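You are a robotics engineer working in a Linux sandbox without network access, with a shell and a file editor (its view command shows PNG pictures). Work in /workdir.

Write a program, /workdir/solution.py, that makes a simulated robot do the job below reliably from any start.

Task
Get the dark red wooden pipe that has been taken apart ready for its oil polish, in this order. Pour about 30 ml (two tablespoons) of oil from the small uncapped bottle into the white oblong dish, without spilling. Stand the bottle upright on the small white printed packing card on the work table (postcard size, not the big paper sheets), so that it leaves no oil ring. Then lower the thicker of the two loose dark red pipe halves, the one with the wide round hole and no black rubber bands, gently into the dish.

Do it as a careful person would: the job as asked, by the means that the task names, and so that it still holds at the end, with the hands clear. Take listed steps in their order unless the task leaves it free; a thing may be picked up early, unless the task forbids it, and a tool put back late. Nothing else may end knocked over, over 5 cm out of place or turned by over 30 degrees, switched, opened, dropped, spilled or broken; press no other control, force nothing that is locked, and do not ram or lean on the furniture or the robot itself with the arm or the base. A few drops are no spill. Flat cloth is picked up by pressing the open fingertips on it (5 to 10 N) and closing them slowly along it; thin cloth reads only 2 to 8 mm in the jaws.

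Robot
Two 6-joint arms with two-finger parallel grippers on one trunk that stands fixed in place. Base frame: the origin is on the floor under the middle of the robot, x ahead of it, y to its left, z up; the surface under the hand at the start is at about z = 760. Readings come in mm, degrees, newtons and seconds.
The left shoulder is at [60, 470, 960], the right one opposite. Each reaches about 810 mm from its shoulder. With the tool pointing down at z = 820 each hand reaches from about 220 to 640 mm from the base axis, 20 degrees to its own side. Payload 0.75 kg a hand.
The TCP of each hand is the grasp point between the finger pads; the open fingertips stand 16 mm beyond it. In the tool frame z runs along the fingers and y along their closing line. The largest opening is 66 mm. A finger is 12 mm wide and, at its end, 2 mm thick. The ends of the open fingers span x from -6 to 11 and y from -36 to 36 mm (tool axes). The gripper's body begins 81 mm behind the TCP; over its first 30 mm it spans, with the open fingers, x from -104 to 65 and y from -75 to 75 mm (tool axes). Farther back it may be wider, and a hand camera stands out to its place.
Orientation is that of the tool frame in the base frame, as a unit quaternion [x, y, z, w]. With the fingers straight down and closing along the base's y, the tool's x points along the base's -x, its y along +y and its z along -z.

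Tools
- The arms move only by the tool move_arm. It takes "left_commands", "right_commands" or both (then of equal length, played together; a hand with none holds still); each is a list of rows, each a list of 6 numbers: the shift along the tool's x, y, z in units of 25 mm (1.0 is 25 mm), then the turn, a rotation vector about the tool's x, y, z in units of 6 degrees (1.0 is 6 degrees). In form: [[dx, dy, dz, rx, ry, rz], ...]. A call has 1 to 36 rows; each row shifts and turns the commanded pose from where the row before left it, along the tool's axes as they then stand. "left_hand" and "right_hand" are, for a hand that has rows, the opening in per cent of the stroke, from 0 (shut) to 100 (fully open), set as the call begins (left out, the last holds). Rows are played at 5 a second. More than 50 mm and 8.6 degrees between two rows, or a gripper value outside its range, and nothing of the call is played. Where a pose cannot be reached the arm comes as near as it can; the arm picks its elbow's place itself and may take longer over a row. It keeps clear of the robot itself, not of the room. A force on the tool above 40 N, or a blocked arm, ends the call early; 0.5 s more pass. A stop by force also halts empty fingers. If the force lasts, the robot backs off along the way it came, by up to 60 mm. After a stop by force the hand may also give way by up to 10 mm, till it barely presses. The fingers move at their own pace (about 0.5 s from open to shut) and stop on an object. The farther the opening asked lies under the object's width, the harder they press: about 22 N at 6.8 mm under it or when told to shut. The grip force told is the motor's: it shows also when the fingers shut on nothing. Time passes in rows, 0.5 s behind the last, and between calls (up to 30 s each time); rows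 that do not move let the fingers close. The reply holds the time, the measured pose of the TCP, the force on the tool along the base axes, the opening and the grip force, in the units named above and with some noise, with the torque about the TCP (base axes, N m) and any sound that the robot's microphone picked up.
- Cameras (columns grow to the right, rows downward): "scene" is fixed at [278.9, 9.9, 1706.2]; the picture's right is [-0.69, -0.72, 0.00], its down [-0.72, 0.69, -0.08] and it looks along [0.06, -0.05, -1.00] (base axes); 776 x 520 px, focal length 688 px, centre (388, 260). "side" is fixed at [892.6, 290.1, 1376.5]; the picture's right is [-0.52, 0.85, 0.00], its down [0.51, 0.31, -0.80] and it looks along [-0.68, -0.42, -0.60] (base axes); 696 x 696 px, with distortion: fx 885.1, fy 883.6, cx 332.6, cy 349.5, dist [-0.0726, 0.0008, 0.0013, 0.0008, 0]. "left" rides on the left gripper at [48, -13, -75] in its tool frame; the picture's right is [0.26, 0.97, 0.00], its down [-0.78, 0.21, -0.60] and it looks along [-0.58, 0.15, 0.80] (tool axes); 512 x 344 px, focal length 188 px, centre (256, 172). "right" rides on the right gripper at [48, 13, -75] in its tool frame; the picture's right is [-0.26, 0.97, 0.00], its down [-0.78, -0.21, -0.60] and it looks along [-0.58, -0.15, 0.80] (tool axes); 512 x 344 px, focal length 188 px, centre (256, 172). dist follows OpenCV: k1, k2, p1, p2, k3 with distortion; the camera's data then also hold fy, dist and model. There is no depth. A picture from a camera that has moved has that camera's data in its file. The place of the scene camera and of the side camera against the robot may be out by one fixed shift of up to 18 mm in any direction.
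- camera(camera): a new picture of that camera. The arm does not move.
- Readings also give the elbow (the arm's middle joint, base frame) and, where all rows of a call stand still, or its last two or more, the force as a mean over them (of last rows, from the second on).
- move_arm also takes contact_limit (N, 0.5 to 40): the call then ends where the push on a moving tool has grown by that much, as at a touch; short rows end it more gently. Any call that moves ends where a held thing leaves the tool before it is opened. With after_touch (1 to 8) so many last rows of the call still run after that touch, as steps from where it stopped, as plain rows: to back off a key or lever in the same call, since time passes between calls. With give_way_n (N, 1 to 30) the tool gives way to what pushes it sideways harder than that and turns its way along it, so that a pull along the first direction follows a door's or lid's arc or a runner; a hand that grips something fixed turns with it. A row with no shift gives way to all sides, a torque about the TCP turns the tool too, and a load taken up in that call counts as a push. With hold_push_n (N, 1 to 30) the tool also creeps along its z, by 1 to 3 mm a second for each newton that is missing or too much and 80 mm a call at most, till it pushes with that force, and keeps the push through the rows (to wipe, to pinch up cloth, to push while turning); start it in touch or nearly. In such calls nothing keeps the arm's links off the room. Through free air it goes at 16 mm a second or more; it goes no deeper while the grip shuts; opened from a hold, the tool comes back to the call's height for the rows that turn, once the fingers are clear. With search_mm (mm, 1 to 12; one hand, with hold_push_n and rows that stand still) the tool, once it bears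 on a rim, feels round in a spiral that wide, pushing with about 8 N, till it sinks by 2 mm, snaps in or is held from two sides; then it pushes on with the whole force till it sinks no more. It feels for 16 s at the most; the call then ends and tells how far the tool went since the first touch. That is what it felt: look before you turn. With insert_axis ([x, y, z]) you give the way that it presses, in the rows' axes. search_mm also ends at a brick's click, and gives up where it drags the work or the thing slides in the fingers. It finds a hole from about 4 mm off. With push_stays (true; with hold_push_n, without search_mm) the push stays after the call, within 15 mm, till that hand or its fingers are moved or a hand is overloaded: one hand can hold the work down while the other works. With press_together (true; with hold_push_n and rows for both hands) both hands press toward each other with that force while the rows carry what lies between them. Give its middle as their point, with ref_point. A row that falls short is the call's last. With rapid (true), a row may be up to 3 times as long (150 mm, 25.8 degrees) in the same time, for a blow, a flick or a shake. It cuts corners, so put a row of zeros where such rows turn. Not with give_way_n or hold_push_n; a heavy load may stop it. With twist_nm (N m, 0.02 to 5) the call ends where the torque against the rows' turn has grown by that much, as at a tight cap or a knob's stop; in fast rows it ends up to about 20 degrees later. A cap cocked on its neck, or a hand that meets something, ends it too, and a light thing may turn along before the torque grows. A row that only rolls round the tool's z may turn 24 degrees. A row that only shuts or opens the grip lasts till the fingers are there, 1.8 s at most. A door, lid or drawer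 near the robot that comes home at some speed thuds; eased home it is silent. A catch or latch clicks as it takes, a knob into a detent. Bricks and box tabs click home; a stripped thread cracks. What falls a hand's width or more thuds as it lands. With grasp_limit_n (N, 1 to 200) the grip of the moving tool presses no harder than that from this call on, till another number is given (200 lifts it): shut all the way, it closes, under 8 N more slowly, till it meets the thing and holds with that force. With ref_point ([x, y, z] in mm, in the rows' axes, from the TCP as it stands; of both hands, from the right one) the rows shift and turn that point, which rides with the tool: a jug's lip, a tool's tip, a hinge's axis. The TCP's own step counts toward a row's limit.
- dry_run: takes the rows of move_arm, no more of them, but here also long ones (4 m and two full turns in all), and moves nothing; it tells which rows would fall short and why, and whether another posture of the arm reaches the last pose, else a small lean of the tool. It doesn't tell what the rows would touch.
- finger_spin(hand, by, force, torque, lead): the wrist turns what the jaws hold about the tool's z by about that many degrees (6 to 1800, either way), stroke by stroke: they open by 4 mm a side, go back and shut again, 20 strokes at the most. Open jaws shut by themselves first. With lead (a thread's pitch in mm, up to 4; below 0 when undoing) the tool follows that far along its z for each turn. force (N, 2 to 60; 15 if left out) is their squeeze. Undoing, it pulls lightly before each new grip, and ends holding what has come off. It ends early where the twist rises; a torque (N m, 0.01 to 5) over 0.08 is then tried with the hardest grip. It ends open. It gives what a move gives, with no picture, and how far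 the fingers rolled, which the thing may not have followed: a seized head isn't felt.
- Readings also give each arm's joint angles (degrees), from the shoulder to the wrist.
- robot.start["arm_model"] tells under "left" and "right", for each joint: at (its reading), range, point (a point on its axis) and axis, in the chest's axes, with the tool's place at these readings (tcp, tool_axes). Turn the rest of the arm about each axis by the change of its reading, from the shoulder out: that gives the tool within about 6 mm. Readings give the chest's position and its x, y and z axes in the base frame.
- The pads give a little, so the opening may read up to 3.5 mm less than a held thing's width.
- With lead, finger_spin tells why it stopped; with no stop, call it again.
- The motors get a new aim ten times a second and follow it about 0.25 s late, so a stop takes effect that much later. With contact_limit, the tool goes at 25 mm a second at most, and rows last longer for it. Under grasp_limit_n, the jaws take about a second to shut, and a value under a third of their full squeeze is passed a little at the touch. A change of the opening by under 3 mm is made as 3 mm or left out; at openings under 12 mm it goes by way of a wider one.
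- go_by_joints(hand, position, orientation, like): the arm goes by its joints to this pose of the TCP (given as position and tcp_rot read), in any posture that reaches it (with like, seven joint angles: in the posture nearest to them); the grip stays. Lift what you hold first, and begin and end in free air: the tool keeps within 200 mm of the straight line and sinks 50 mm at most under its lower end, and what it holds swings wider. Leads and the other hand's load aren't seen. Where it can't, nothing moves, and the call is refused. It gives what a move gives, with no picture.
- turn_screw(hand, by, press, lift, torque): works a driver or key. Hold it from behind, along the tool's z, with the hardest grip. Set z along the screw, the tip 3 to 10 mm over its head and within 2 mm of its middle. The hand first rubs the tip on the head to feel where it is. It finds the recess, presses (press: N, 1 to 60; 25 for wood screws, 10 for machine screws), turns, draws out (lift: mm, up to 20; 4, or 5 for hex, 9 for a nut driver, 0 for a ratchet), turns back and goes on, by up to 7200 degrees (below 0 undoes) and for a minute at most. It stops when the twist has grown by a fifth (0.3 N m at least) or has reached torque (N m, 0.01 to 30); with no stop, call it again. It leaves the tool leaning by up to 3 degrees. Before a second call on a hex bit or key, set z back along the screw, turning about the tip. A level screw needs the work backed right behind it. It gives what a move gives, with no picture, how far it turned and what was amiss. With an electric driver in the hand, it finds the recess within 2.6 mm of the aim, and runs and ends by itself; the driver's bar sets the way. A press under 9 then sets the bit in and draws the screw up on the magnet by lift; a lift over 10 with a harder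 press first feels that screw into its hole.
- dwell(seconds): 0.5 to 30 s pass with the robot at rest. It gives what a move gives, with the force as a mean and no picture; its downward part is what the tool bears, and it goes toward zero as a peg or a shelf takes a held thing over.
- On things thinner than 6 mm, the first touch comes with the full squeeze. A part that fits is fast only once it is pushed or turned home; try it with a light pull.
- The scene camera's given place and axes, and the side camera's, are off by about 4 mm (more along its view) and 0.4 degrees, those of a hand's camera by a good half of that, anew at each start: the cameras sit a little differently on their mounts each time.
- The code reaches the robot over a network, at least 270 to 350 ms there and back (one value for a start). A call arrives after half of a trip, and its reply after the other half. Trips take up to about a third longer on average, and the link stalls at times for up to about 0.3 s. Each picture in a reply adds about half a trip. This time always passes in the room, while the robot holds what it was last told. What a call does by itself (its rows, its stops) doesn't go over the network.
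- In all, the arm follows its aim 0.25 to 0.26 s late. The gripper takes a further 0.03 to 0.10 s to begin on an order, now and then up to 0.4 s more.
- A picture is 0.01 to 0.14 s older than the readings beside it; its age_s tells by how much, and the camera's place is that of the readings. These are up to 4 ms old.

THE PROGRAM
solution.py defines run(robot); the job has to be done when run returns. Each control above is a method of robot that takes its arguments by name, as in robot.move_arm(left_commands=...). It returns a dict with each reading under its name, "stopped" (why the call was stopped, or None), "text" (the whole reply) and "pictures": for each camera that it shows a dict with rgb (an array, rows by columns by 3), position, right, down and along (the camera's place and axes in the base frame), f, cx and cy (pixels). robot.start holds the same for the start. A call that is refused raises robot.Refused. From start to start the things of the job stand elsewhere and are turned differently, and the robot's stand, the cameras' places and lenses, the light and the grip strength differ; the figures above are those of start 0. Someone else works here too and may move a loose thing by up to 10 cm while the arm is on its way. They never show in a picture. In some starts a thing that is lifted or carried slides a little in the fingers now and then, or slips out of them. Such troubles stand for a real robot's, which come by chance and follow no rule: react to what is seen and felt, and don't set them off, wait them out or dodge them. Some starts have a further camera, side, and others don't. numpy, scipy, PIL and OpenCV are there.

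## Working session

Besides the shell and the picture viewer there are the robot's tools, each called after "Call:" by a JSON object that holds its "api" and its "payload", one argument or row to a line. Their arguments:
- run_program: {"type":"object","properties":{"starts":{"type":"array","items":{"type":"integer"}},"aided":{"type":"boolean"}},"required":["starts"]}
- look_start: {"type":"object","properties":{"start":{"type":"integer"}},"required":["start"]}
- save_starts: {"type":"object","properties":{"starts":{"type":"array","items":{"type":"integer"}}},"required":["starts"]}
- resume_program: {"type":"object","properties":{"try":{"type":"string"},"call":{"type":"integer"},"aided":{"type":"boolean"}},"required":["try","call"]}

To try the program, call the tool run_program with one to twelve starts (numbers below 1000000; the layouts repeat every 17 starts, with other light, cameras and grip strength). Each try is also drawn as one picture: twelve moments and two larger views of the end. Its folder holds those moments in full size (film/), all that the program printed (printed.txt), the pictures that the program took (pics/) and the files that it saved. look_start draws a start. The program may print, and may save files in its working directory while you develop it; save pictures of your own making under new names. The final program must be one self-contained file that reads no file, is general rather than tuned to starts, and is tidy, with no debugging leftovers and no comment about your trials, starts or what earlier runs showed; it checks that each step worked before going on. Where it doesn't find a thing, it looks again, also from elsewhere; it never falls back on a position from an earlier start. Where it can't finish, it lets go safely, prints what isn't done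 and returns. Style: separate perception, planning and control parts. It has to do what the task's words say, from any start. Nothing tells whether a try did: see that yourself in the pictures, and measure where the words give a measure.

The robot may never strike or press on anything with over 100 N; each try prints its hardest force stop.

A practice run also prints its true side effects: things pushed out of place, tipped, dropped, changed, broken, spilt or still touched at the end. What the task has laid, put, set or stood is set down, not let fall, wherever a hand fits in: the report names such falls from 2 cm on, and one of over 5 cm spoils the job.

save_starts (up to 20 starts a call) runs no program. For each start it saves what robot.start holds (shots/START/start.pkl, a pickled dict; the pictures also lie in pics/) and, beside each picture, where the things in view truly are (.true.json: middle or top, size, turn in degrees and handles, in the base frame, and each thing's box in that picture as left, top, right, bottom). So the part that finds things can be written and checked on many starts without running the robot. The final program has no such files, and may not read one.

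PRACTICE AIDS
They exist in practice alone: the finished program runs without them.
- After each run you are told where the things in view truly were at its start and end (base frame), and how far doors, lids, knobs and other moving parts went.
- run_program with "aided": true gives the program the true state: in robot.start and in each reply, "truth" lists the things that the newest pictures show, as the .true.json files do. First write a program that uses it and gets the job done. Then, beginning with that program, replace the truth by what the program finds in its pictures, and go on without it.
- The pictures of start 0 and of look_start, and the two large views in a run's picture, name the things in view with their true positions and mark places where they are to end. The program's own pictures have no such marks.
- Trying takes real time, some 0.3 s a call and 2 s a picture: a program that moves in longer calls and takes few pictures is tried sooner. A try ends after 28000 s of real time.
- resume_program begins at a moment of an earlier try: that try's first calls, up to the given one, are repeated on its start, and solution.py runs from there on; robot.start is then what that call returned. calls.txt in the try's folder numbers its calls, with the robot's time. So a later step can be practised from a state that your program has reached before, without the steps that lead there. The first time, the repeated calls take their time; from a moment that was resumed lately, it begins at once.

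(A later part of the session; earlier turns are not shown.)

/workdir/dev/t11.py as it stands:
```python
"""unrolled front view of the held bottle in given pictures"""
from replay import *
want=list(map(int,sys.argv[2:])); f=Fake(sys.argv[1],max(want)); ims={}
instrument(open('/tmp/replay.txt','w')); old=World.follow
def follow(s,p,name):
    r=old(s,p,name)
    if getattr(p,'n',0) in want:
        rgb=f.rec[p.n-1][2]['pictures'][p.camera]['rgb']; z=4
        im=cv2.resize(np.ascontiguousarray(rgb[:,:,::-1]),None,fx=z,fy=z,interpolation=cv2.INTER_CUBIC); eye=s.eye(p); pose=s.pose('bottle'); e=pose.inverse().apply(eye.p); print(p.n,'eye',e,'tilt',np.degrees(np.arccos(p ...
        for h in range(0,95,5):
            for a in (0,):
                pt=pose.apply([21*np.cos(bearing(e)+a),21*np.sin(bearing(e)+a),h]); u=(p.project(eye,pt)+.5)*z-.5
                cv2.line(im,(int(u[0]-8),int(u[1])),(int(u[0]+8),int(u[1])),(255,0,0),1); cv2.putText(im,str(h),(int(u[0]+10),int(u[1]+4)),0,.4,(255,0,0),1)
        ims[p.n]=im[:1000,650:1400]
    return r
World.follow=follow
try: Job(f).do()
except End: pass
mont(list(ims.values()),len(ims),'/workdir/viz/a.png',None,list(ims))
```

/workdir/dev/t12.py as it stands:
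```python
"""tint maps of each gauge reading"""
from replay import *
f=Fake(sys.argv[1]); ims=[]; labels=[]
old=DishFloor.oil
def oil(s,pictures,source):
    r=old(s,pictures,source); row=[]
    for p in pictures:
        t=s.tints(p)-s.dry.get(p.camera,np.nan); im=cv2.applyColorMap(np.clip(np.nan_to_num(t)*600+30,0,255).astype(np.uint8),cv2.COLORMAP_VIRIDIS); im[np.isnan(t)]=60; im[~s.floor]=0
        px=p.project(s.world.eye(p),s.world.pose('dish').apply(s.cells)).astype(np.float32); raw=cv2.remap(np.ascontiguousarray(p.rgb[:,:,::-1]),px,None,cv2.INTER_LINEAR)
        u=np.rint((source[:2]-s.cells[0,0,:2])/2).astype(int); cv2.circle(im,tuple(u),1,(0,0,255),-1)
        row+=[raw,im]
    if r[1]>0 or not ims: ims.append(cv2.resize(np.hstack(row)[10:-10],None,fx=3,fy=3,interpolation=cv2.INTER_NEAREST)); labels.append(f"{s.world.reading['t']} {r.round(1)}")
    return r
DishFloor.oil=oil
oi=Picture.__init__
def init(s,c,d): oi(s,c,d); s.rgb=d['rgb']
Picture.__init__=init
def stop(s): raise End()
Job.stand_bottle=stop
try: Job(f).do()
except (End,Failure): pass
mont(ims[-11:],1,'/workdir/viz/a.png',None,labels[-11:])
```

Call:
{"api": "run_program", "payload": {
  "starts": [7,1,3]
}}

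```text
start 7: the program ran to its end; ended at 222 s after 127 calls; force stops 0; side effects: none; picture: runs/009_start7/film.png
truly, at the start (base frame, mm): bottle of mineral oil middle [384.0, -52.0, 821.0], turned 130.0 degrees; oblong dish middle [485.0, 60.0, 768.0], turned -90.0 degrees; packing card middle [482.0, -154.0, 761.0], turned -17.0 degrees; padauk pipe bowl middle [358.0, 128.0, 777.0], turned 108.0 degrees; padauk pipe stem middle [507.0, 25.0, 775.0], turned 84.0 degrees; pat of beeswax middle [472.0, -22.0, 768.0], turned -127.0 degrees; blue polishing cloth middle [537.0, 82.0, 772.0], its own corners [[508.0, 103.0, 767.0], [517.0, 55.0, 770.0], [563.0, 63.0, 764.0], [558.0, 111.0, 767.0]], 94% lying open; lid middle [540.0, -300.0, 767.0], turned -90.0 degrees; bloodwood pipe stem middle [679.0, 187.0, 794.0], turned -27.0 degrees; bloodwood pipe bowl middle [679.0, 187.0, 778.0], turned -27.0 degrees; rubber ring middle [693.0, 196.0, 785.0]
truly, at the end (base frame, mm): bottle of mineral oil middle [484.0, -154.0, 823.0], turned 115.0 degrees; oblong dish middle [485.0, 60.0, 768.0], turned -90.0 degrees; packing card middle [482.0, -154.0, 761.0], turned -17.0 degrees; padauk pipe bowl middle [476.0, 124.0, 782.0], turned 165.0 degrees; lid middle [540.0, -300.0, 767.0], turned -90.0 degrees
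The dish holds about 28 ml of oil.
The job is done.

start 1: the program ran to its end; ended at 424 s after 216 calls; force stops 0; side effects: none; picture: runs/009_start1/film.png
truly, at the start (base frame, mm): bottle of mineral oil middle [348.0, -78.0, 821.0], turned -72.0 degrees; oblong dish middle [402.0, 112.0, 768.0], turned -90.0 degrees; packing card middle [455.0, -76.0, 761.0], turned 2.0 degrees; padauk pipe bowl middle [310.0, 90.0, 777.0], turned -90.0 degrees; pat of beeswax middle [389.0, 30.0, 768.0], turned -128.0 degrees; padauk pipe stem middle [424.0, 77.0, 775.0], turned 83.0 degrees; lid middle [490.0, -250.0, 767.0], turned -90.0 degrees; blue polishing cloth middle [454.0, 134.0, 772.0], its own corners [[425.0, 155.0, 767.0], [434.0, 107.0, 770.0], [480.0, 115.0, 764.0], [475.0, 163.0, 767.0]], 93% lying open; paper towel middle [665.0, 35.0, 760.0], its own corners [[525.0, 285.0, 761.0], [525.0, -215.0, 762.0], [805.0, -215.0, 763.0], [805.0, 285.0, 760.0]], 100% lying open; lid middle [685.0, -275.0, 780.0], turned -78.0 degrees
truly, at the end (base frame, mm): bottle of mineral oil middle [455.0, -73.0, 823.0], turned -67.0 degrees; oblong dish middle [411.0, 112.0, 768.0], turned -89.0 degrees; packing card middle [455.0, -76.0, 761.0], turned 2.0 degrees; padauk pipe bowl middle [319.0, 89.0, 777.0], turned -90.0 degrees; lid middle [490.0, -250.0, 767.0], turned -90.0 degrees; blue polishing cloth middle [460.0, 135.0, 771.0], its own corners [[432.0, 156.0, 766.0], [441.0, 108.0, 766.0], [484.0, 116.0, 763.0], [480.0, 164.0, 767.0]], 91% lying open; bloodwood pipe stem middle [629.0, 237.0, 794.0], turned -27.0 degrees; padauk pipe stem middle [431.0, 78.0, 775.0], turned 85.0 degrees; bloodwood pipe bowl middle [629.0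, 237.0, 778.0], turned -27.0 degrees; rubber ring middle [630.0, 220.0, 785.0]; bar of buffing compound middle [670.0, -390.0, 771.0], turned -76.0 degrees
Trying again, as the bottle slipped out of the fingers.
The dish holds about 28 ml of oil.
Trying again, as the fingers did not close on the bowl.
Trying again, as the fingers did not close on the bowl.
Trying again, as the fingers did not close on the bowl.
Trying again, as the fingers did not close on the bowl.
Stopped, as the fingers did not close on the bowl. Not done: lower the pipe bowl into the dish.

start 3: the program ran to its end; ended at 374 s after 194 calls; force stops 0; side effects: none; picture: runs/009_start3/film.png
truly, at the start (base frame, mm): bottle of mineral oil middle [395.0, -150.0, 821.0], turned -90.0 degrees; oblong dish middle [485.0, 60.0, 768.0], turned -90.0 degrees; packing card middle [515.0, -160.0, 761.0], turned -90.0 degrees; padauk pipe bowl middle [360.0, 40.0, 777.0], turned -90.0 degrees; pat of beeswax middle [472.0, -22.0, 768.0], turned -127.0 degrees; padauk pipe stem middle [507.0, 25.0, 775.0], turned 84.0 degrees; lid middle [540.0, -300.0, 767.0], turned -90.0 degrees; blue polishing cloth middle [537.0, 82.0, 772.0], its own corners [[508.0, 103.0, 767.0], [517.0, 55.0, 770.0], [563.0, 63.0, 764.0], [558.0, 111.0, 767.0]], 94% lying open
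truly, at the end (base frame, mm): bottle of mineral oil middle [520.0, -157.0, 823.0], turned -100.0 degrees; oblong dish middle [485.0, 60.0, 768.0], turned -90.0 degrees; packing card middle [515.0, -160.0, 761.0], turned -90.0 degrees; padauk pipe bowl middle [365.0, 41.0, 777.0], turned -91.0 degrees; lid middle [540.0, -300.0, 767.0], turned -90.0 degrees
The dish holds about 27 ml of oil.
Trying again, as the fingers did not close on the bowl.
Trying again, as the fingers did not close on the bowl.
Trying again, as the fingers did not close on the bowl.
Trying again, as the fingers did not close on the bowl.
Stopped, as the fingers did not close on the bowl. Not done: lower the pipe bowl into the dish.
```

```bash
cd /workdir && grep -n "bowl_grip" -A14 runs/009_start1/dbg.txt | cut -c1-190 | head -34; echo; grep -n "bowl_grip" -A14 runs/009_start3/dbg.txt | cut -c1-190 | head -17; echo; grep -n "bowl_grip" -A50 runs/009_start7/dbg.txt | cut -c1-190
```

```text
175:bowl_grip: left z [  0.   0. -10.] gap -1 [3.5s]
176-follow: 1 l t=255.2 p=[313.8 102.4 139.1] lack=[-2.1 -3.1  4.2] 1.3d q=[ 55.  23.  89.   0.  69. -34.] F=[-8.7, 14.8, -0.6] w=66.1
177-observe: #142 left bowl+[308.9  94.6] dish+[402.3 117.1] card+[454.4 -71.8] bottle. off=[ 1.4  0.1  0.5 -4.7 -0.8 -1.3] z=759.5
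178-follow: 2 l t=258.8 p=[313.5 101.3  80.2] lack=[-1.6 -1.7  3.3] 0.8d q=[ 55.  28.  93.  -0.  59. -34.] F=[2.1, -3.4, 5.5] w=66.1
179-grip: left 53.0 w=52.8 g=0.0
180-observe: #145 left bowl+[309.2  94.3] dish. card+[454.6 -72.2] bottle. off=[ 1.4  0.1  0.5 -4.6 -0.9 -1.2] z=759.6
181-follow: 2 l t=264.0 p=[313.5 100.8  35.2] lack=[-1.4 -1.4  2.9] 0.7d q=[ 55.  33.  95.   0.  53. -34.] F=[2.4, -4.4, 5.8] w=52.8
182-observe: #147 left bowl+[309.5  94. ] dish. card. bottle. off=[ 1.2  0.3  0.3 -4.3 -1.  -1.6] z=759.8
183-nudge: l t=266.5 p=[314.1  99.5  24. ] lack=[-1.5 -0.6 -0.2] 0.3d q=[ 56.  34.  96.   0.  50. -34.] F=[3.1, -2.8, 5.6] w=52.8
184-grip: left 0 w=25.2 g=33.1
185-grip: left 66.0 w=65.5 g=0.1
186-follow: 4 l t=274.4 p=[312.8 100.6 135.4] lack=[-0.7 -0.8  6.8] 0.8d q=[ 56.  23.  89.  -0.  68. -34.] F=[-0.8, -1.2, -8.9] w=65.5
187-follow: 1 l t=278.0 p=[341.3 398.8 295. ] lack=[-1.3  0.6  4.8] 0.9d q=[ 14. -13. 105.   0.  89.  -0.] F=[13.9, -4.3, 4.8] w=65.5
188-observe: #153 scene dishX card+[454.9 -72.7] bottle+[455.7 -70.3] z=759.8
189-observe: #154 scene bowl+[312.   93.8] z=759.8
--
194:bowl_grip: left z [  0.   0. -10.] gap -1 [4.2s]
195-follow: 1 l t=291.9 p=[316.8 102.9 139.6] lack=[-1.8 -4.1  4.2] 1.3d q=[ 55.  23.  89.  -0.  69. -34.] F=[-10.9, 15.0, -0.5] w=65.5
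196-observe: #158 left card+[454.8 -72.5] bottle. bowl+[311.9  94. ] dish+[405.3 116.4] off=[ 1.5  0.3  0.2 -4.6 -0.6 -1.3] z=759.8
197-follow: 2 l t=295.4 p=[317.  100.7  81.1] lack=[-2.1 -1.7  2.6] 0.6d q=[ 55.  28.  93.  -0.  60. -34.] F=[2.6, -2.8, 7.0] w=65.5
198-grip: left 53.0 w=53.2 g=0.0
199-observe: #161 left card+[454.8 -72.7] bottle. bowl+[312.   93.8] dish. off=[ 1.4  0.3  0.2 -4.7 -0.8 -1.2] z=759.8
200-follow: 2 l t=300.8 p=[316.2 100.6  36.2] lack=[-1.2 -1.7  2. ] 0.5d q=[ 55.  33.  95.   0.  53. -35.] F=[3.1, -3.8, 5.2] w=53.2
201-observe: #163 left card. bottle. bowl+[312.   93.8] dish. off=[ 1.4  0.3  0.2 -4.6 -0.8 -1.3] z=759.8
202-nudge: l t=303.4 p=[315.7  98.8  23.5] lack=[-0.7  0.   0.2] 0.2d q=[ 55.  35.  95.  -0.  51. -34.] F=[3.4, -3.1, 5.8] w=53.2
203-grip: left 0 w=25.2 g=32.8
204-grip: left 66.0 w=65.8 g=0.0
205-follow: 4 l t=311.3 p=[315.5 101.2 134.6] lack=[-1.5 -2.1  6.7] 1.1d q=[ 55.  24.  89.  -0.  68. -34.] F=[-0.8, 1.2, -8.7] w=65.8
206-follow: 1 l t=315.1 p=[342.5 399.3 295.4] lack=[-2.5  0.1  4.4] 0.8d q=[ 14. -13. 105.   1.  89.  -1.] F=[13.9, -4.8, 5.3] w=65.8
207-observe: #169 scene card+[454.8 -72.7] bottle+[455.6 -70.3] dishX z=759.8
208-observe: #170 scene bowl+[314.3  94.4] z=759.8
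--
213:bowl_grip: left z [  0.   0. -10.] gap -2 [3.9s]
214-follow: 1 l t=328.7 p=[319.8 102.6 138.7] lack=[-2.5 -3.3  5.1] 1.0d q=[ 55.  24.  89.  -0.  69. -35.] F=[-10.5, 14.0, -0.3] w=65.8

153:bowl_grip: left z [  0.   0. -10.] gap 7 [3.3s]
154-follow: 1 l t=214.3 p=[357.2  49.8 143.3] lack=[ 0.6 -2.4  0.8] 0.5d q=[ 55.  36.  67.   0.  78. -35.] F=[-11.7, 16.6, -0.8] w=65.9
155-observe: #124 left bowl+[354.8  42.3] dish. card+[ 510.4 -158.6] bottle+[ 515.  -155.2] off=[ 0.1 -0.2  0.  -1.2  1.8 -1.4] z=760.1
156-follow: 2 l t=217.9 p=[358.   47.8  82.9] lack=[-0.2 -0.6  1.2] 0.3d q=[ 55.  40.  71.   0.  69. -35.] F=[3.7, -4.2, 5.6] w=65.9
157-grip: left 53.0 w=53.0 g=0.0
158-observe: #127 left bowl+[354.7  42. ] dish. card+[ 510.4 -158.8] bottle. off=[-0.  -0.2  0.2 -0.9  1.5 -1.4] z=759.9
159-follow: 2 l t=222.9 p=[357.5  47.6  37.6] lack=[ 0.2 -0.6  0.8] 0.4d q=[ 55.  44.  73.   0.  63. -35.] F=[2.4, -3.4, 4.9] w=53.0
160-observe: #129 left bowl+[354.7  42. ] dish. card. bottle. off=[ 0.1 -0.2  0.1 -1.2  1.5 -1.6] z=759.9
161-nudge: l t=225.1 p=[357.1  47.2  24.7] lack=[ 0.6 -0.2 -0.7] 0.3d q=[ 55.  45.  74.  -0.  61. -35.] F=[2.9, -4.8, 4.5] w=53.0
162-grip: left 0 w=25.1 g=33.1
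163-grip: left 66.0 w=65.9 g=0.0
164-follow: 4 l t=232.8 p=[355.3  47.5 141.2] lack=[ 1.2 -0.4  1.8] 0.3d q=[ 55.  36.  67.   0.  77. -35.] F=[-2.2, 2.3, -8.9] w=65.9
165-follow: 1 l t=236.6 p=[339.7 400.5 298.9] lack=[ 0.3 -0.9  1. ] 1.1d q=[ 13. -13. 104.   1.  89.  -1.] F=[12.3, -3.1, 4.5] w=65.9
166-observe: #135 scene dish+[480.9  62.2] card+[ 510.4 -158.9] bottle+[ 515.  -155.4] z=759.9
167-observe: #136 scene bowl+[355.6  42.5] z=759.9
--
170:bowl_grip: left z [  0.   0. -10.] gap 7 [3.2s]

127:bowl_grip: left z [  0.   0. -10.] gap 7 [2.4s]
128-follow: 1 l t=173.9 p=[357.3 121.1 141.3] lack=[ 0.9 -1.2  2. ] 0.4d q=[ 49.  25.  86.   0.  69. -22.] F=[-8.9, 10.2, 1.0] w=66.0
129-observe: #103 left bowl+[359.9 125.5] dish+[489.4  58.6] card+[ 486.5 -156.9] bottle+[ 488.8 -157.1] off=[-0.9 -1.4  1.4  4.  -2.7  0.2] z=759.5
130-follow: 2 l t=177.5 p=[358.7 119.8  84. ] lack=[-0.   0.  -0.5] 0.5d q=[ 49.  30.  90.  -0.  61. -22.] F=[3.4, -3.3, 5.8] w=66.0
131-grip: left 53.0 w=52.9 g=0.0
132-observe: #106 left bowl+[360.4 125.2] dish+[489.7  58.3] card+[ 486.8 -157.2] bottle+[ 489.  -157.5] off=[-0.8 -1.3  1.3  3.9 -2.7  0.4] z=759.7
133-follow: 2 l t=182.8 p=[358.8 119.4  39.1] lack=[ 0.3  0.2 -1. ] 0.2d q=[ 50.  34.  92.  -0.  54. -22.] F=[2.8, -3.3, 5.2] w=52.9
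134-observe: #108 left bowl+[360.6 125. ] dish+[489.9  58.1] card. bottle+[ 489.2 -157.8] off=[-0.7 -1.2  1.3  4.  -2.7  0.4] z=759.8
135-nudge: l t=185.5 p=[359.6 119.8  23.9] lack=[-0.3 -0.6 -0.1] 0.5d q=[ 49.  36.  92.   0.  53. -23.] F=[1.1, -2.5, 4.9] w=52.9
136-grip: left 0 w=33.4 g=32.1
137-follow: #111 bowl True slide=[ 0.1 -2.6 -0.4] [-0.1 -0.3 -0.5]
138-observe: #111 left dish+[490.6  57.9] card. bottle+[ 489.7 -158.1] off=[-0.7 -1.3  1.2  4.  -2.5  0.3] z=759.8
139-follow: 2 l t=191.2 p=[360.2 119.9  73.2] lack=[-0.9 -0.6  1.2] 0.3d q=[ 49.  31.  90.  -0.  59. -23.] F=[-1.9, 1.2, -7.9] w=33.4
140-follow: #113 bowl True slide=[-0.  -2.4 -0.5] [-0.1 -0.5 -0.5]
141-observe: #113 left dish+[490.7  58. ] card+[ 487.5 -157.5] bottle+[ 489.7 -158.1] off=[-0.8 -1.4  1.2  3.9 -2.5  0.2] z=759.7
142-follow: 1 l t=198.4 p=[485.1 117.9  75.1] lack=[1.9 1.8 2. ] 0.5d q=[40. 49. 56.  0. 76. 24.] F=[-20.0, 15.6, -0.1] w=33.4
143-follow: #115 bowl True slide=[-0.  -2.3 -0.4] [-0.1 -0.5 -0.6]
144-observe: #115 left dish+[490.4  57.8] card. bottle. off=[-0.8 -1.2  1.4  3.9 -2.5  0.8] z=759.6
145-nudge: l t=201.5 p=[486.8 121.1  46.3] lack=[ 0.  -1.4 -1.4] 0.3d q=[39. 50. 59.  1. 71. 23.] F=[3.9, -4.2, 4.8] w=33.4
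146-follow: #117 bowl True slide=[ 0.  -2.5 -0.6] [-0.  -0.5 -0.5]
147-observe: #117 left dish+[490.4  57.8] card. bottle. off=[-0.8 -1.3  1.3  4.  -2.6  0.8] z=759.7
148-nudge: l t=204.6 p=[487.4 121.   38.5] lack=[-0.6 -1.2  0.2] 0.2d q=[39. 51. 59.  1. 71. 23.] F=[-17.4, 14.8, 2.5] w=33.4
149-nudge: l t=206.1 p=[487.5 120.3  34.5] lack=[-0.6 -0.6 -0.6] 0.2d q=[39. 52. 58.  1. 70. 23.] F=[-14.2, 12.4, 3.9] w=33.4
150-nudge: l t=207.4 p=[487.3 118.8  33.1] lack=[-0.4  0.9 -1.1] 0.3d q=[39. 52. 58.  1. 70. 23.] F=[-9.1, 8.4, 3.7] w=33.4
151-nudge: l t=209.0 p=[486.  119.1  30. ] lack=[0.9 0.6 0.6] 0.5d q=[39. 52. 59.  0. 69. 23.] F=[4.6, -3.9, 4.0] w=33.4
152-nudge: l t=210.3 p=[486.2 119.1  29.8] lack=[ 0.7  0.6 -2.2] 0.4d q=[39. 52. 59.  0. 69. 23.] F=[-1.0, 0.4, 7.6] w=33.4
153-nudge: l t=211.6 p=[486.6 118.8  29.7] lack=[ 0.2  0.9 -2.4] 0.2d q=[39. 52. 59.  1. 69. 23.] F=[-0.2, -0.3, 10.6] w=33.4
154-grip: left 53.0 w=53.4 g=0.1
155-follow: 4 l t=217.6 p=[487.7 117.5 142.8] lack=[-0.1  1.9  1.9] 0.5d q=[39. 46. 48.  0. 87. 24.] F=[-0.4, -1.7, -7.2] w=53.4
156-follow: 1 l t=221.4 p=[340.  398.1 298.8] lack=[0.  1.5 0.9] 0.6d q=[ 14. -13. 105.   1.  89.  -0.] F=[12.1, -4.3, 4.6] w=53.4
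157-observe: #127 scene dish+[490.6  57.6] card+[ 487.5 -157.9] bottle+[ 489.7 -158.3] bowl+[480.2 120.6] z=759.7
```

View /workdir/runs/009_start7/film.png

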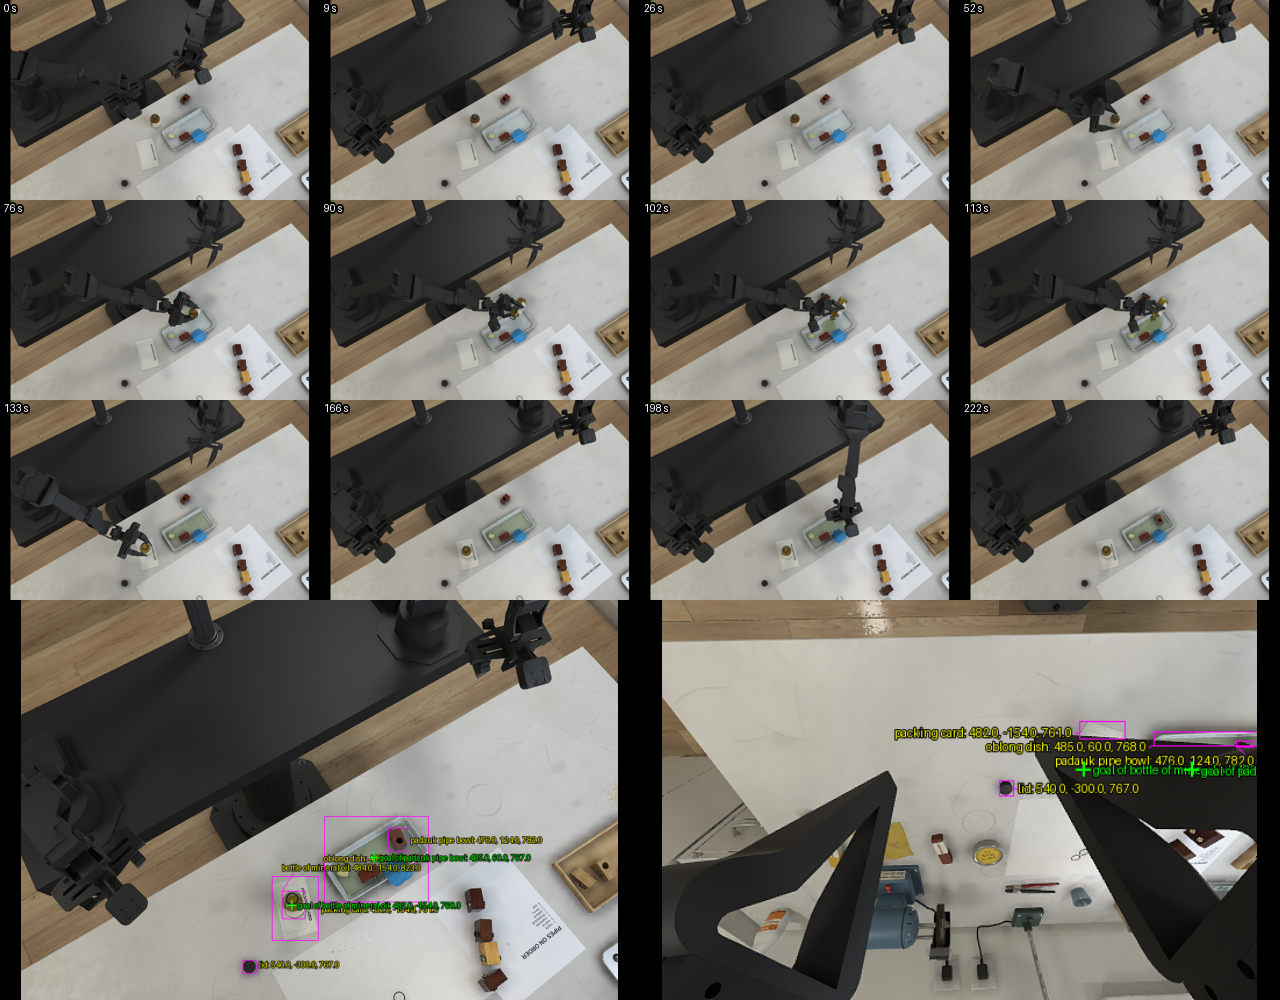

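```bash
cd /workdir && grep -v "^observe" runs/009_start1/dbg.txt | sed -n 12,48p | cut -c1-170; for s in 1 3 7; do echo; echo start $s; grep "^oil\|^pour\|^watch\|tilt=[6-9][0-9]" runs/009_start$s/dbg.txt | sed 's/.*t=\([0-9.]*\) p.*tilt=/\1 tilt /; s/ dry.*//' | tr '\n' ' '; done; grep -c . runs/009_start1/calls.txt; cat runs/009_start1/printed.txt
```

```text
follow: 1 r t=39.7 p=[ 338.7 -399.9  299.6] lack=[1.3 0.3 0.4] 0.5d q=[ 14. -13. 105.   0.  89.  -1.] F=[1.1, 0.7, -7.4] w=66.1
bottle_grip: right pitch 30 gap 26
follow: 1 r t=46.9 p=[ 299.4 -145.4  127.7] lack=[-1.3  1.  -1.2] 0.2d q=[ 53.   6. 146.  -0. -32.   0.] F=[3.4, 0.5, 7.8] w=66.1
follow: 2 r t=50.4 p=[ 324.3 -110.3   91.4] lack=[-0.8  0.9 -0.6] 0.5d q=[ 54.  18. 138.   0. -36.  -0.] F=[-4.3, -8.0, 7.4] w=66.1
follow: 2 r t=53.4 p=[342.4 -84.1  64.7] lack=[ 0.6  0.7 -0.8] 0.5d q=[ 54.  27. 130.   0. -37.   0.] F=[-4.5, -8.1, 7.1] w=66.1
nudge: r t=56.0 p=[348.9 -74.8  55. ] lack=[0.1 0.4 0.6] 0.4d q=[ 54.  30. 128.   0. -37.  -1.] F=[-5.5, -7.3, 7.7] w=66.1
grip: right 0 w=43.0 g=32.7
follow: #28 bottle True slide=[ 0.5 -0.3 -0.1] [ 0.1  0.1 -0.4]
grip: right 53.0 w=53.5 g=0.1
follow: 4 r t=67.9 p=[ 298.1 -142.6  186.5] lack=[ 0.2 -0.5  0. ] 0.6d q=[ 54.  -6. 144.   0. -20.  -1.] F=[7.1, 10.1, -8.2] w=53.5
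follow: 1 r t=72.7 p=[ 339.7 -398.8  296.3] lack=[ 0.3 -0.8  3. ] 1.1d q=[ 14. -13. 105.   1.  88.  -1.] F=[1.1, 1.3, -7.9] w=53.5
discover: bottle scene True
bottle_grip: right pitch 30 gap 30
grip: right 66.0 w=66.1 g=0.1
follow: 1 r t=83.5 p=[ 304.  -137.3  125.9] lack=[-0.9  2.  -0.2] 0.3d q=[ 54.   7. 144.  -0. -32.   0.] F=[3.3, 1.8, 7.9] w=66.1
follow: 2 r t=87.2 p=[ 329.5 -101.6   90.9] lack=[-0.8  1.3 -0.2] 0.6d q=[ 54.  19. 135.   1. -34.  -1.] F=[-4.4, -8.2, 7.1] w=66.1
follow: 2 r t=90.3 p=[347.4 -74.5  63.4] lack=[0.7 0.6 0.6] 0.4d q=[ 54.  28. 128.   0. -35.  -0.] F=[-6.7, -6.2, 8.1] w=66.1
nudge: r t=92.9 p=[353.9 -65.   55.9] lack=[ 0.2 -0.3 -0.2] 0.4d q=[ 54.  30. 125.  -0. -36.   0.] F=[-7.5, -7.9, 5.8] w=66.1
grip: right 0 w=43.0 g=32.5
follow: #45 bottle True slide=[ 0.4 -1.  -0.2] [ 0.  -0.  -0.2]
follow: 2 r t=98.3 p=[354.7 -66.1 104.8] lack=[0.9 0.2 0.8] 0.1d q=[ 54.  22. 126.  -0. -28.  -0.] F=[5.2, 10.5, -12.0] w=43.0
follow: #47 bottle True slide=[ 0.6 -1.2 -0.2] [ 0.  -0.1 -0.3]
pour: [9. 8. 4.] side -1 pitch 28 h 88 [2.0s]
watch: [290.  224.8 938.3]
follow: 1 l t=105.9 p=[291.1 226.8 174.1] lack=[-1.1 -2.   4.2] 1.0d q=[ 46. -16. 140.   0.  22.  -0.] F=[10.9, -8.6, -1.4] w=66.1
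follow: 2 r t=113.3 p=[435.5 112.3 101.1] lack=[-0.4  3.2  6.5] 1.1d q=[ 57.  48.  73.  -4.  -1. -42.] F=[-1.8, -0.9, 3.3] w=43.0
follow: #51 bottle True slide=[ 0.3 -1.  -0.3] [ 0.   0.2 -0.3]
oil: [0. 0.] dry={'scene': -0.05, 'left': -0.03}
follow: 3 r t=119.8 p=[452.3 116.9  84.6] lack=[2.4 1.  6.7] 0.9d q=[ 56.  52.  69.  -3.  -2. -77.] F=[-9.0, -15.4, 4.9] w=43.0
nudge: r t=121.5 p=[453.6 117.9  89.6] lack=[1.  0.  1.7] 0.4d q=[ 56.  52.  68.  -1.  -2. -78.] F=[-0.8, 0.6, -9.2] w=43.0 tilt=67.8
nudge: r t=122.7 p=[455.  118.   91.6] lack=[-0.4 -0.1 -0.3] 0.2d q=[ 56.  52.  68.  -0.  -3. -79.] F=[0.2, 0.2, -9.6] w=43.0 tilt=67.8
oil: [0. 0.] dry={'scene': -0.05, 'left': -0.03}
nudge: r t=125.9 p=[457.1 118.9  90.9] lack=[-1.1  0.  -2. ] 0.4d q=[ 56.  53.  68.   1.  -3. -84.] F=[-9.0, -14.5, 4.7] w=43.0 tilt=71.2
oil: [0. 0.] dry={'scene': -0.05, 'left': -0.03}
nudge: r t=129.0 p=[458.4 119.6  86.4] lack=[-1.1  0.6 -0.1] 0.2d q=[ 56.  53.  67.   3.  -3. -90.] F=[-13.8, -16.5, 2.9] w=43.0 tilt=74.1
oil: [0. 0.] dry={'scene': -0.05, 'left': -0.03}
nudge: r t=132.0 p=[459.1 120.8  84.3] lack=[-0.8  0.8 -0.6] 0.2d q=[ 56.  54.  66.   1.  -2. -92.] F=[-12.6, -18.1, 4.5] w=43.0 tilt=76.8

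start 1
pour: [9. 8. 4.] side -1 pitch 28 h 88 [2.0s] watch: [290.  224.8 938.3] oil: [0. 0.] 121.5 tilt 67.8 122.7 tilt 67.8 oil: [0. 0.] 125.9 tilt 71.2 oil: [0. 0.] 129.0 tilt 74.1 oil: [0. 0.] 132.0 tilt 76.8 oil: [0. 0.] 135.1 tilt 80.2 oil: [0. 0.] 138.3 tilt 83.0 oil: [0. 0.] 141.4 tilt 85.5 oil: [1.2 1.2] 144.3 tilt 87.8 oil: [6.5 6.7] 147.1 tilt 87.9 oil: [10.5 10.6] 150.0 tilt 88.3 oil: [12.4 12.5] 152.8 tilt 89.5 oil: [14.5 14.5] 155.8 tilt 91.0 oil: [18.1 18.2] 158.6 tilt 91.5 oil: [23.8 23.9] oil: [22.9 23. ] oil: [18.3 18.4] 187.9 tilt 75.2 190.4 tilt 88.7 oil: [11.8 11.8] 193.4 tilt 90.4 oil: [13.2 13.3] 196.3 tilt 91.7 oil: [13. 13.] 199.6 tilt 93.4 oil: [32.5 32.5] oil: [28.2 28.2] 
start 3
pour: [9. 6. 4.] side -1 pitch 28 h 88 [1.8s] watch: [387.  158.7 862.4] oil: [0. 0.] 82.9 tilt 68.1 84.5 tilt 68.0 oil: [0.1 0.1] 87.5 tilt 71.2 oil: [0.1 0.1] 90.2 tilt 73.8 oil: [0.1 0.1] 93.1 tilt 77.2 oil: [0. 0.] 96.0 tilt 79.9 oil: [0. 0.] 98.9 tilt 83.0 oil: [0. 0.] 101.7 tilt 85.9 oil: [2.2 2.3] 104.7 tilt 87.1 oil: [7.2 7.4] 107.4 tilt 87.9 oil: [10.6 10.7] 110.2 tilt 88.6 oil: [14.3 14.4] 113.1 tilt 89.4 oil: [17.1 17.2] 115.8 tilt 90.2 oil: [20.5 20.5] 118.3 tilt 90.5 oil: [23.8 23.9] oil: [23.5 23.5] oil: [13.9 14.1] 149.6 tilt 74.8 151.8 tilt 87.6 oil: [13.3 13.4] 154.5 tilt 89.6 oil: [13.1 13.2] 157.1 tilt 90.6 oil: [31.9 32. ] oil: [27.2 27.3] 
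start 7
pour: [13.  8.  4.] side 1 pitch 18 h 88 [1.8s] watch: [298.6 233.9 924.1] oil: [0. 0.] 81.9 tilt 68.2 83.2 tilt 67.9 oil: [0. 0.] 86.3 tilt 71.2 oil: [0. 0.] 89.3 tilt 74.0 oil: [0. 0.] 92.3 tilt 76.8 oil: [0. 0.] 95.3 tilt 80.2 oil: [0. 0.] 98.4 tilt 82.6 oil: [1.4 1.4] 101.8 tilt 84.8 oil: [7.1 7.3] 104.6 tilt 84.9 oil: [10.8 11.3] 107.5 tilt 85.8 oil: [14.6 15.1] 110.2 tilt 86.3 oil: [16.7 17.1] 113.0 tilt 87.3 oil: [19.1 19.4] 115.8 tilt 88.4 oil: [22.  22.3] 118.7 tilt 89.1 oil: [25.6 25.8] oil: [28.3 28.3] 216
Trying again, as the bottle slipped out of the fingers.
The dish holds about 28 ml of oil.
Trying again, as the fingers did not close on the bowl.
Trying again, as the fingers did not close on the bowl.
Trying again, as the fingers did not close on the bowl.
Trying again, as the fingers did not close on the bowl.
Stopped, as the fingers did not close on the bowl. Not done: lower the pipe bowl into the dish.
```

```bash
cd /workdir/dev && sed -i 's/ims\[-11:\]/ims[-9:]/; s/labels\[-11:\]/labels[-9:]/' t12.py && python3 t12.py 009_start3
```

```text
The dish holds about 27 ml of oil.
```

View /workdir/viz/a.png

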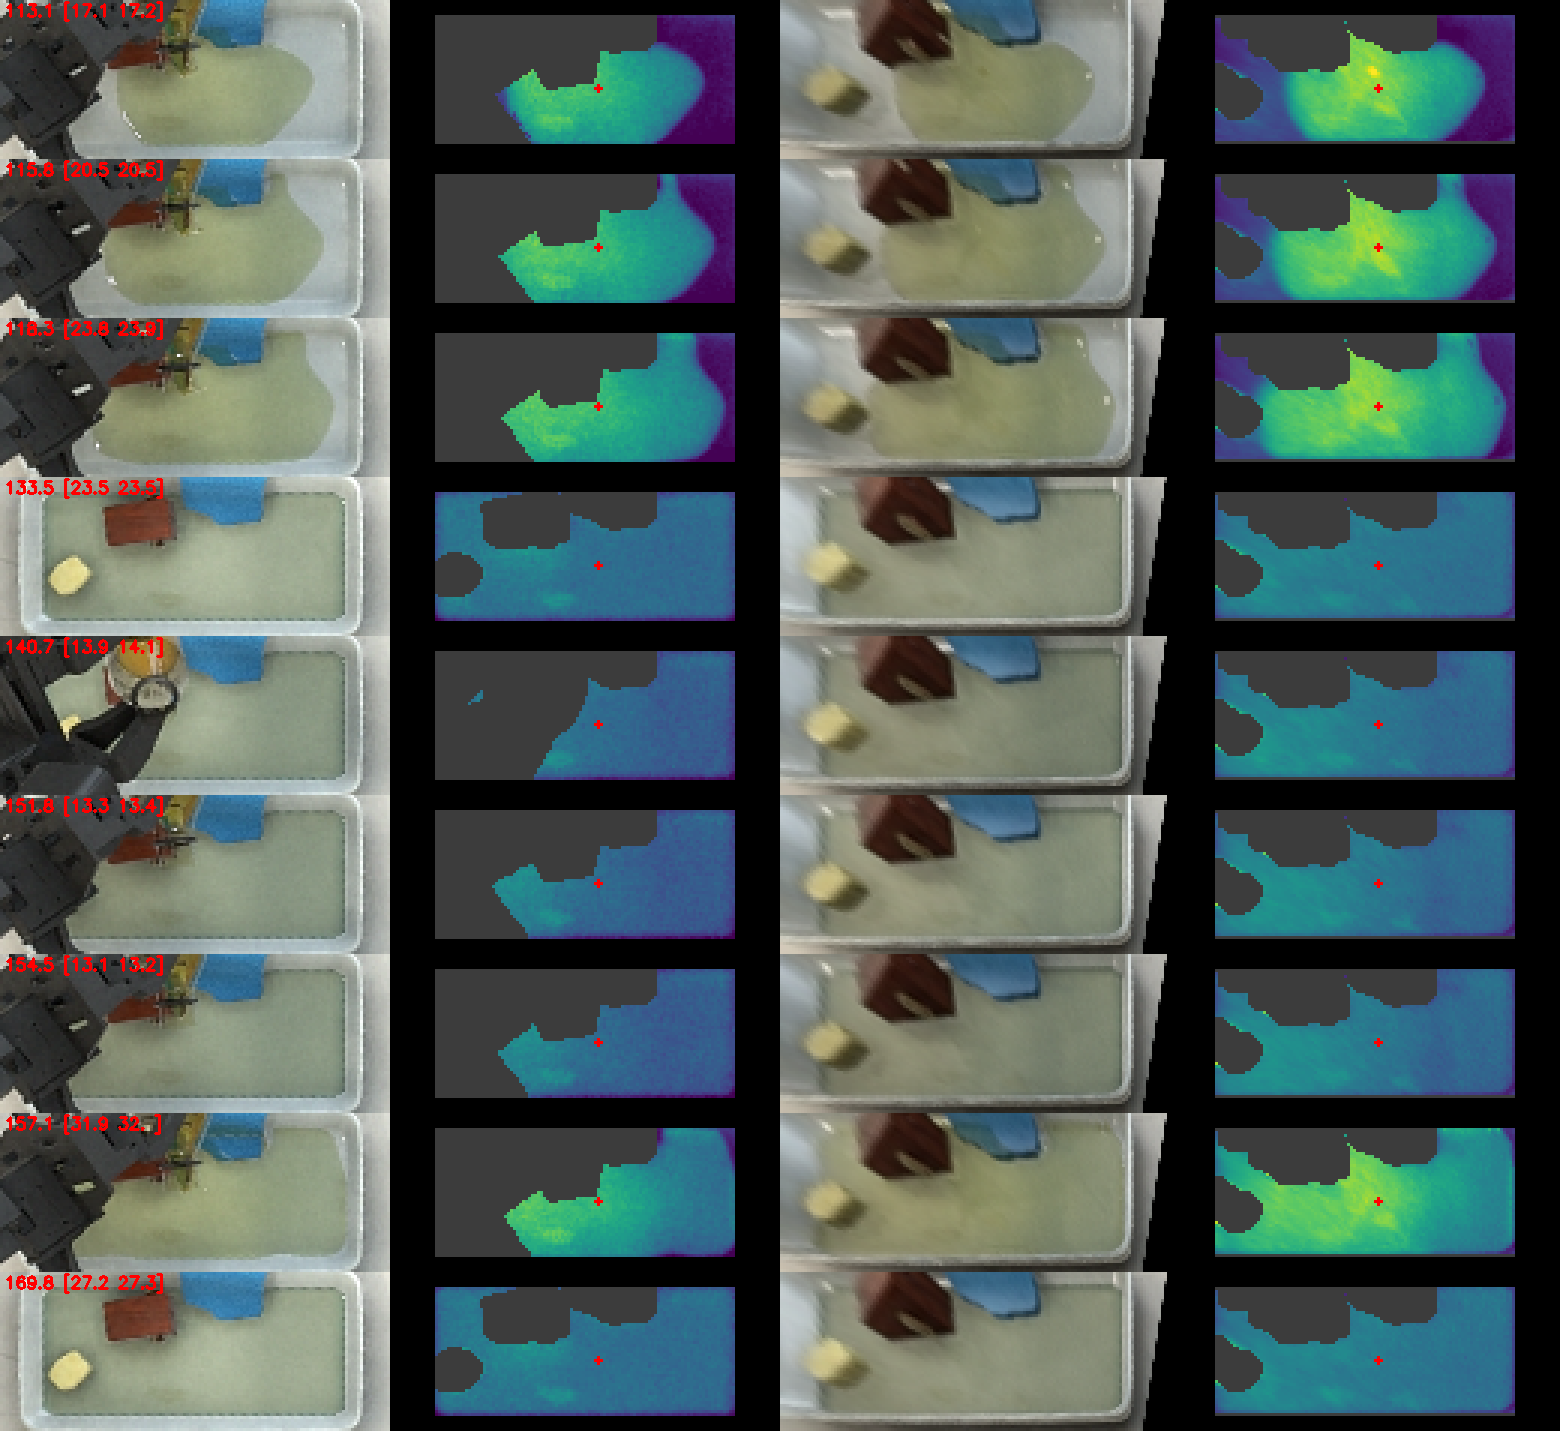

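```bash
cd /workdir/dev && for s in 1 3 7; do grep "^follow: #.* bottle" ../runs/009_start$s/dbg.txt | cut -c9-13 | tr '\n' ' '; echo; done
```

```text
#28 b #45 b #47 b #51 b #101  #124  #126  #129  
#28 b #30 b #34 b #85 b #106  #108  #111  
#28 b #30 b #34 b #85 b #87 b #90 b 
```

```bash
cd /workdir/dev && python3 t11.py 009_start7 30 87 && cp ../viz/a.png /tmp/7.png && python3 t11.py 009_start3 30 108 && cp ../viz/a.png /tmp/3.png && python3 t11.py 009_start1 47 126 && cp ../viz/a.png /tmp/1.png && python3 - <<'E'
import cv2,numpy as np
ims=[cv2.imread(f'/tmp/{k}.png')[:800] for k in (7,3,1)]
cv2.imwrite('/workdir/viz/a.png',cv2.resize(np.vstack(ims),None,fx=.75,fy=.75,interpolation=cv2.INTER_AREA))
E
```

```text
30 eye [-60.5 -58.7  49.1] tilt 0.8460665207856088
The dish holds about 28 ml of oil.
87 eye [-60.6 -58.7  48. ] tilt 0.6525075847195572
30 eye [-67.8 -51.1  51.7] tilt 0.13742370277386604
The dish holds about 27 ml of oil.
108 eye [-67.1 -53.2  52.9] tilt 0.608501477822432
Trying again, as the bottle slipped out of the fingers.
47 eye [-57.4 -57.9  55.1] tilt 0.4910731931973365
The dish holds about 28 ml of oil.
126 eye [-55.2 -53.   53.4] tilt 0.24523546706351104
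```

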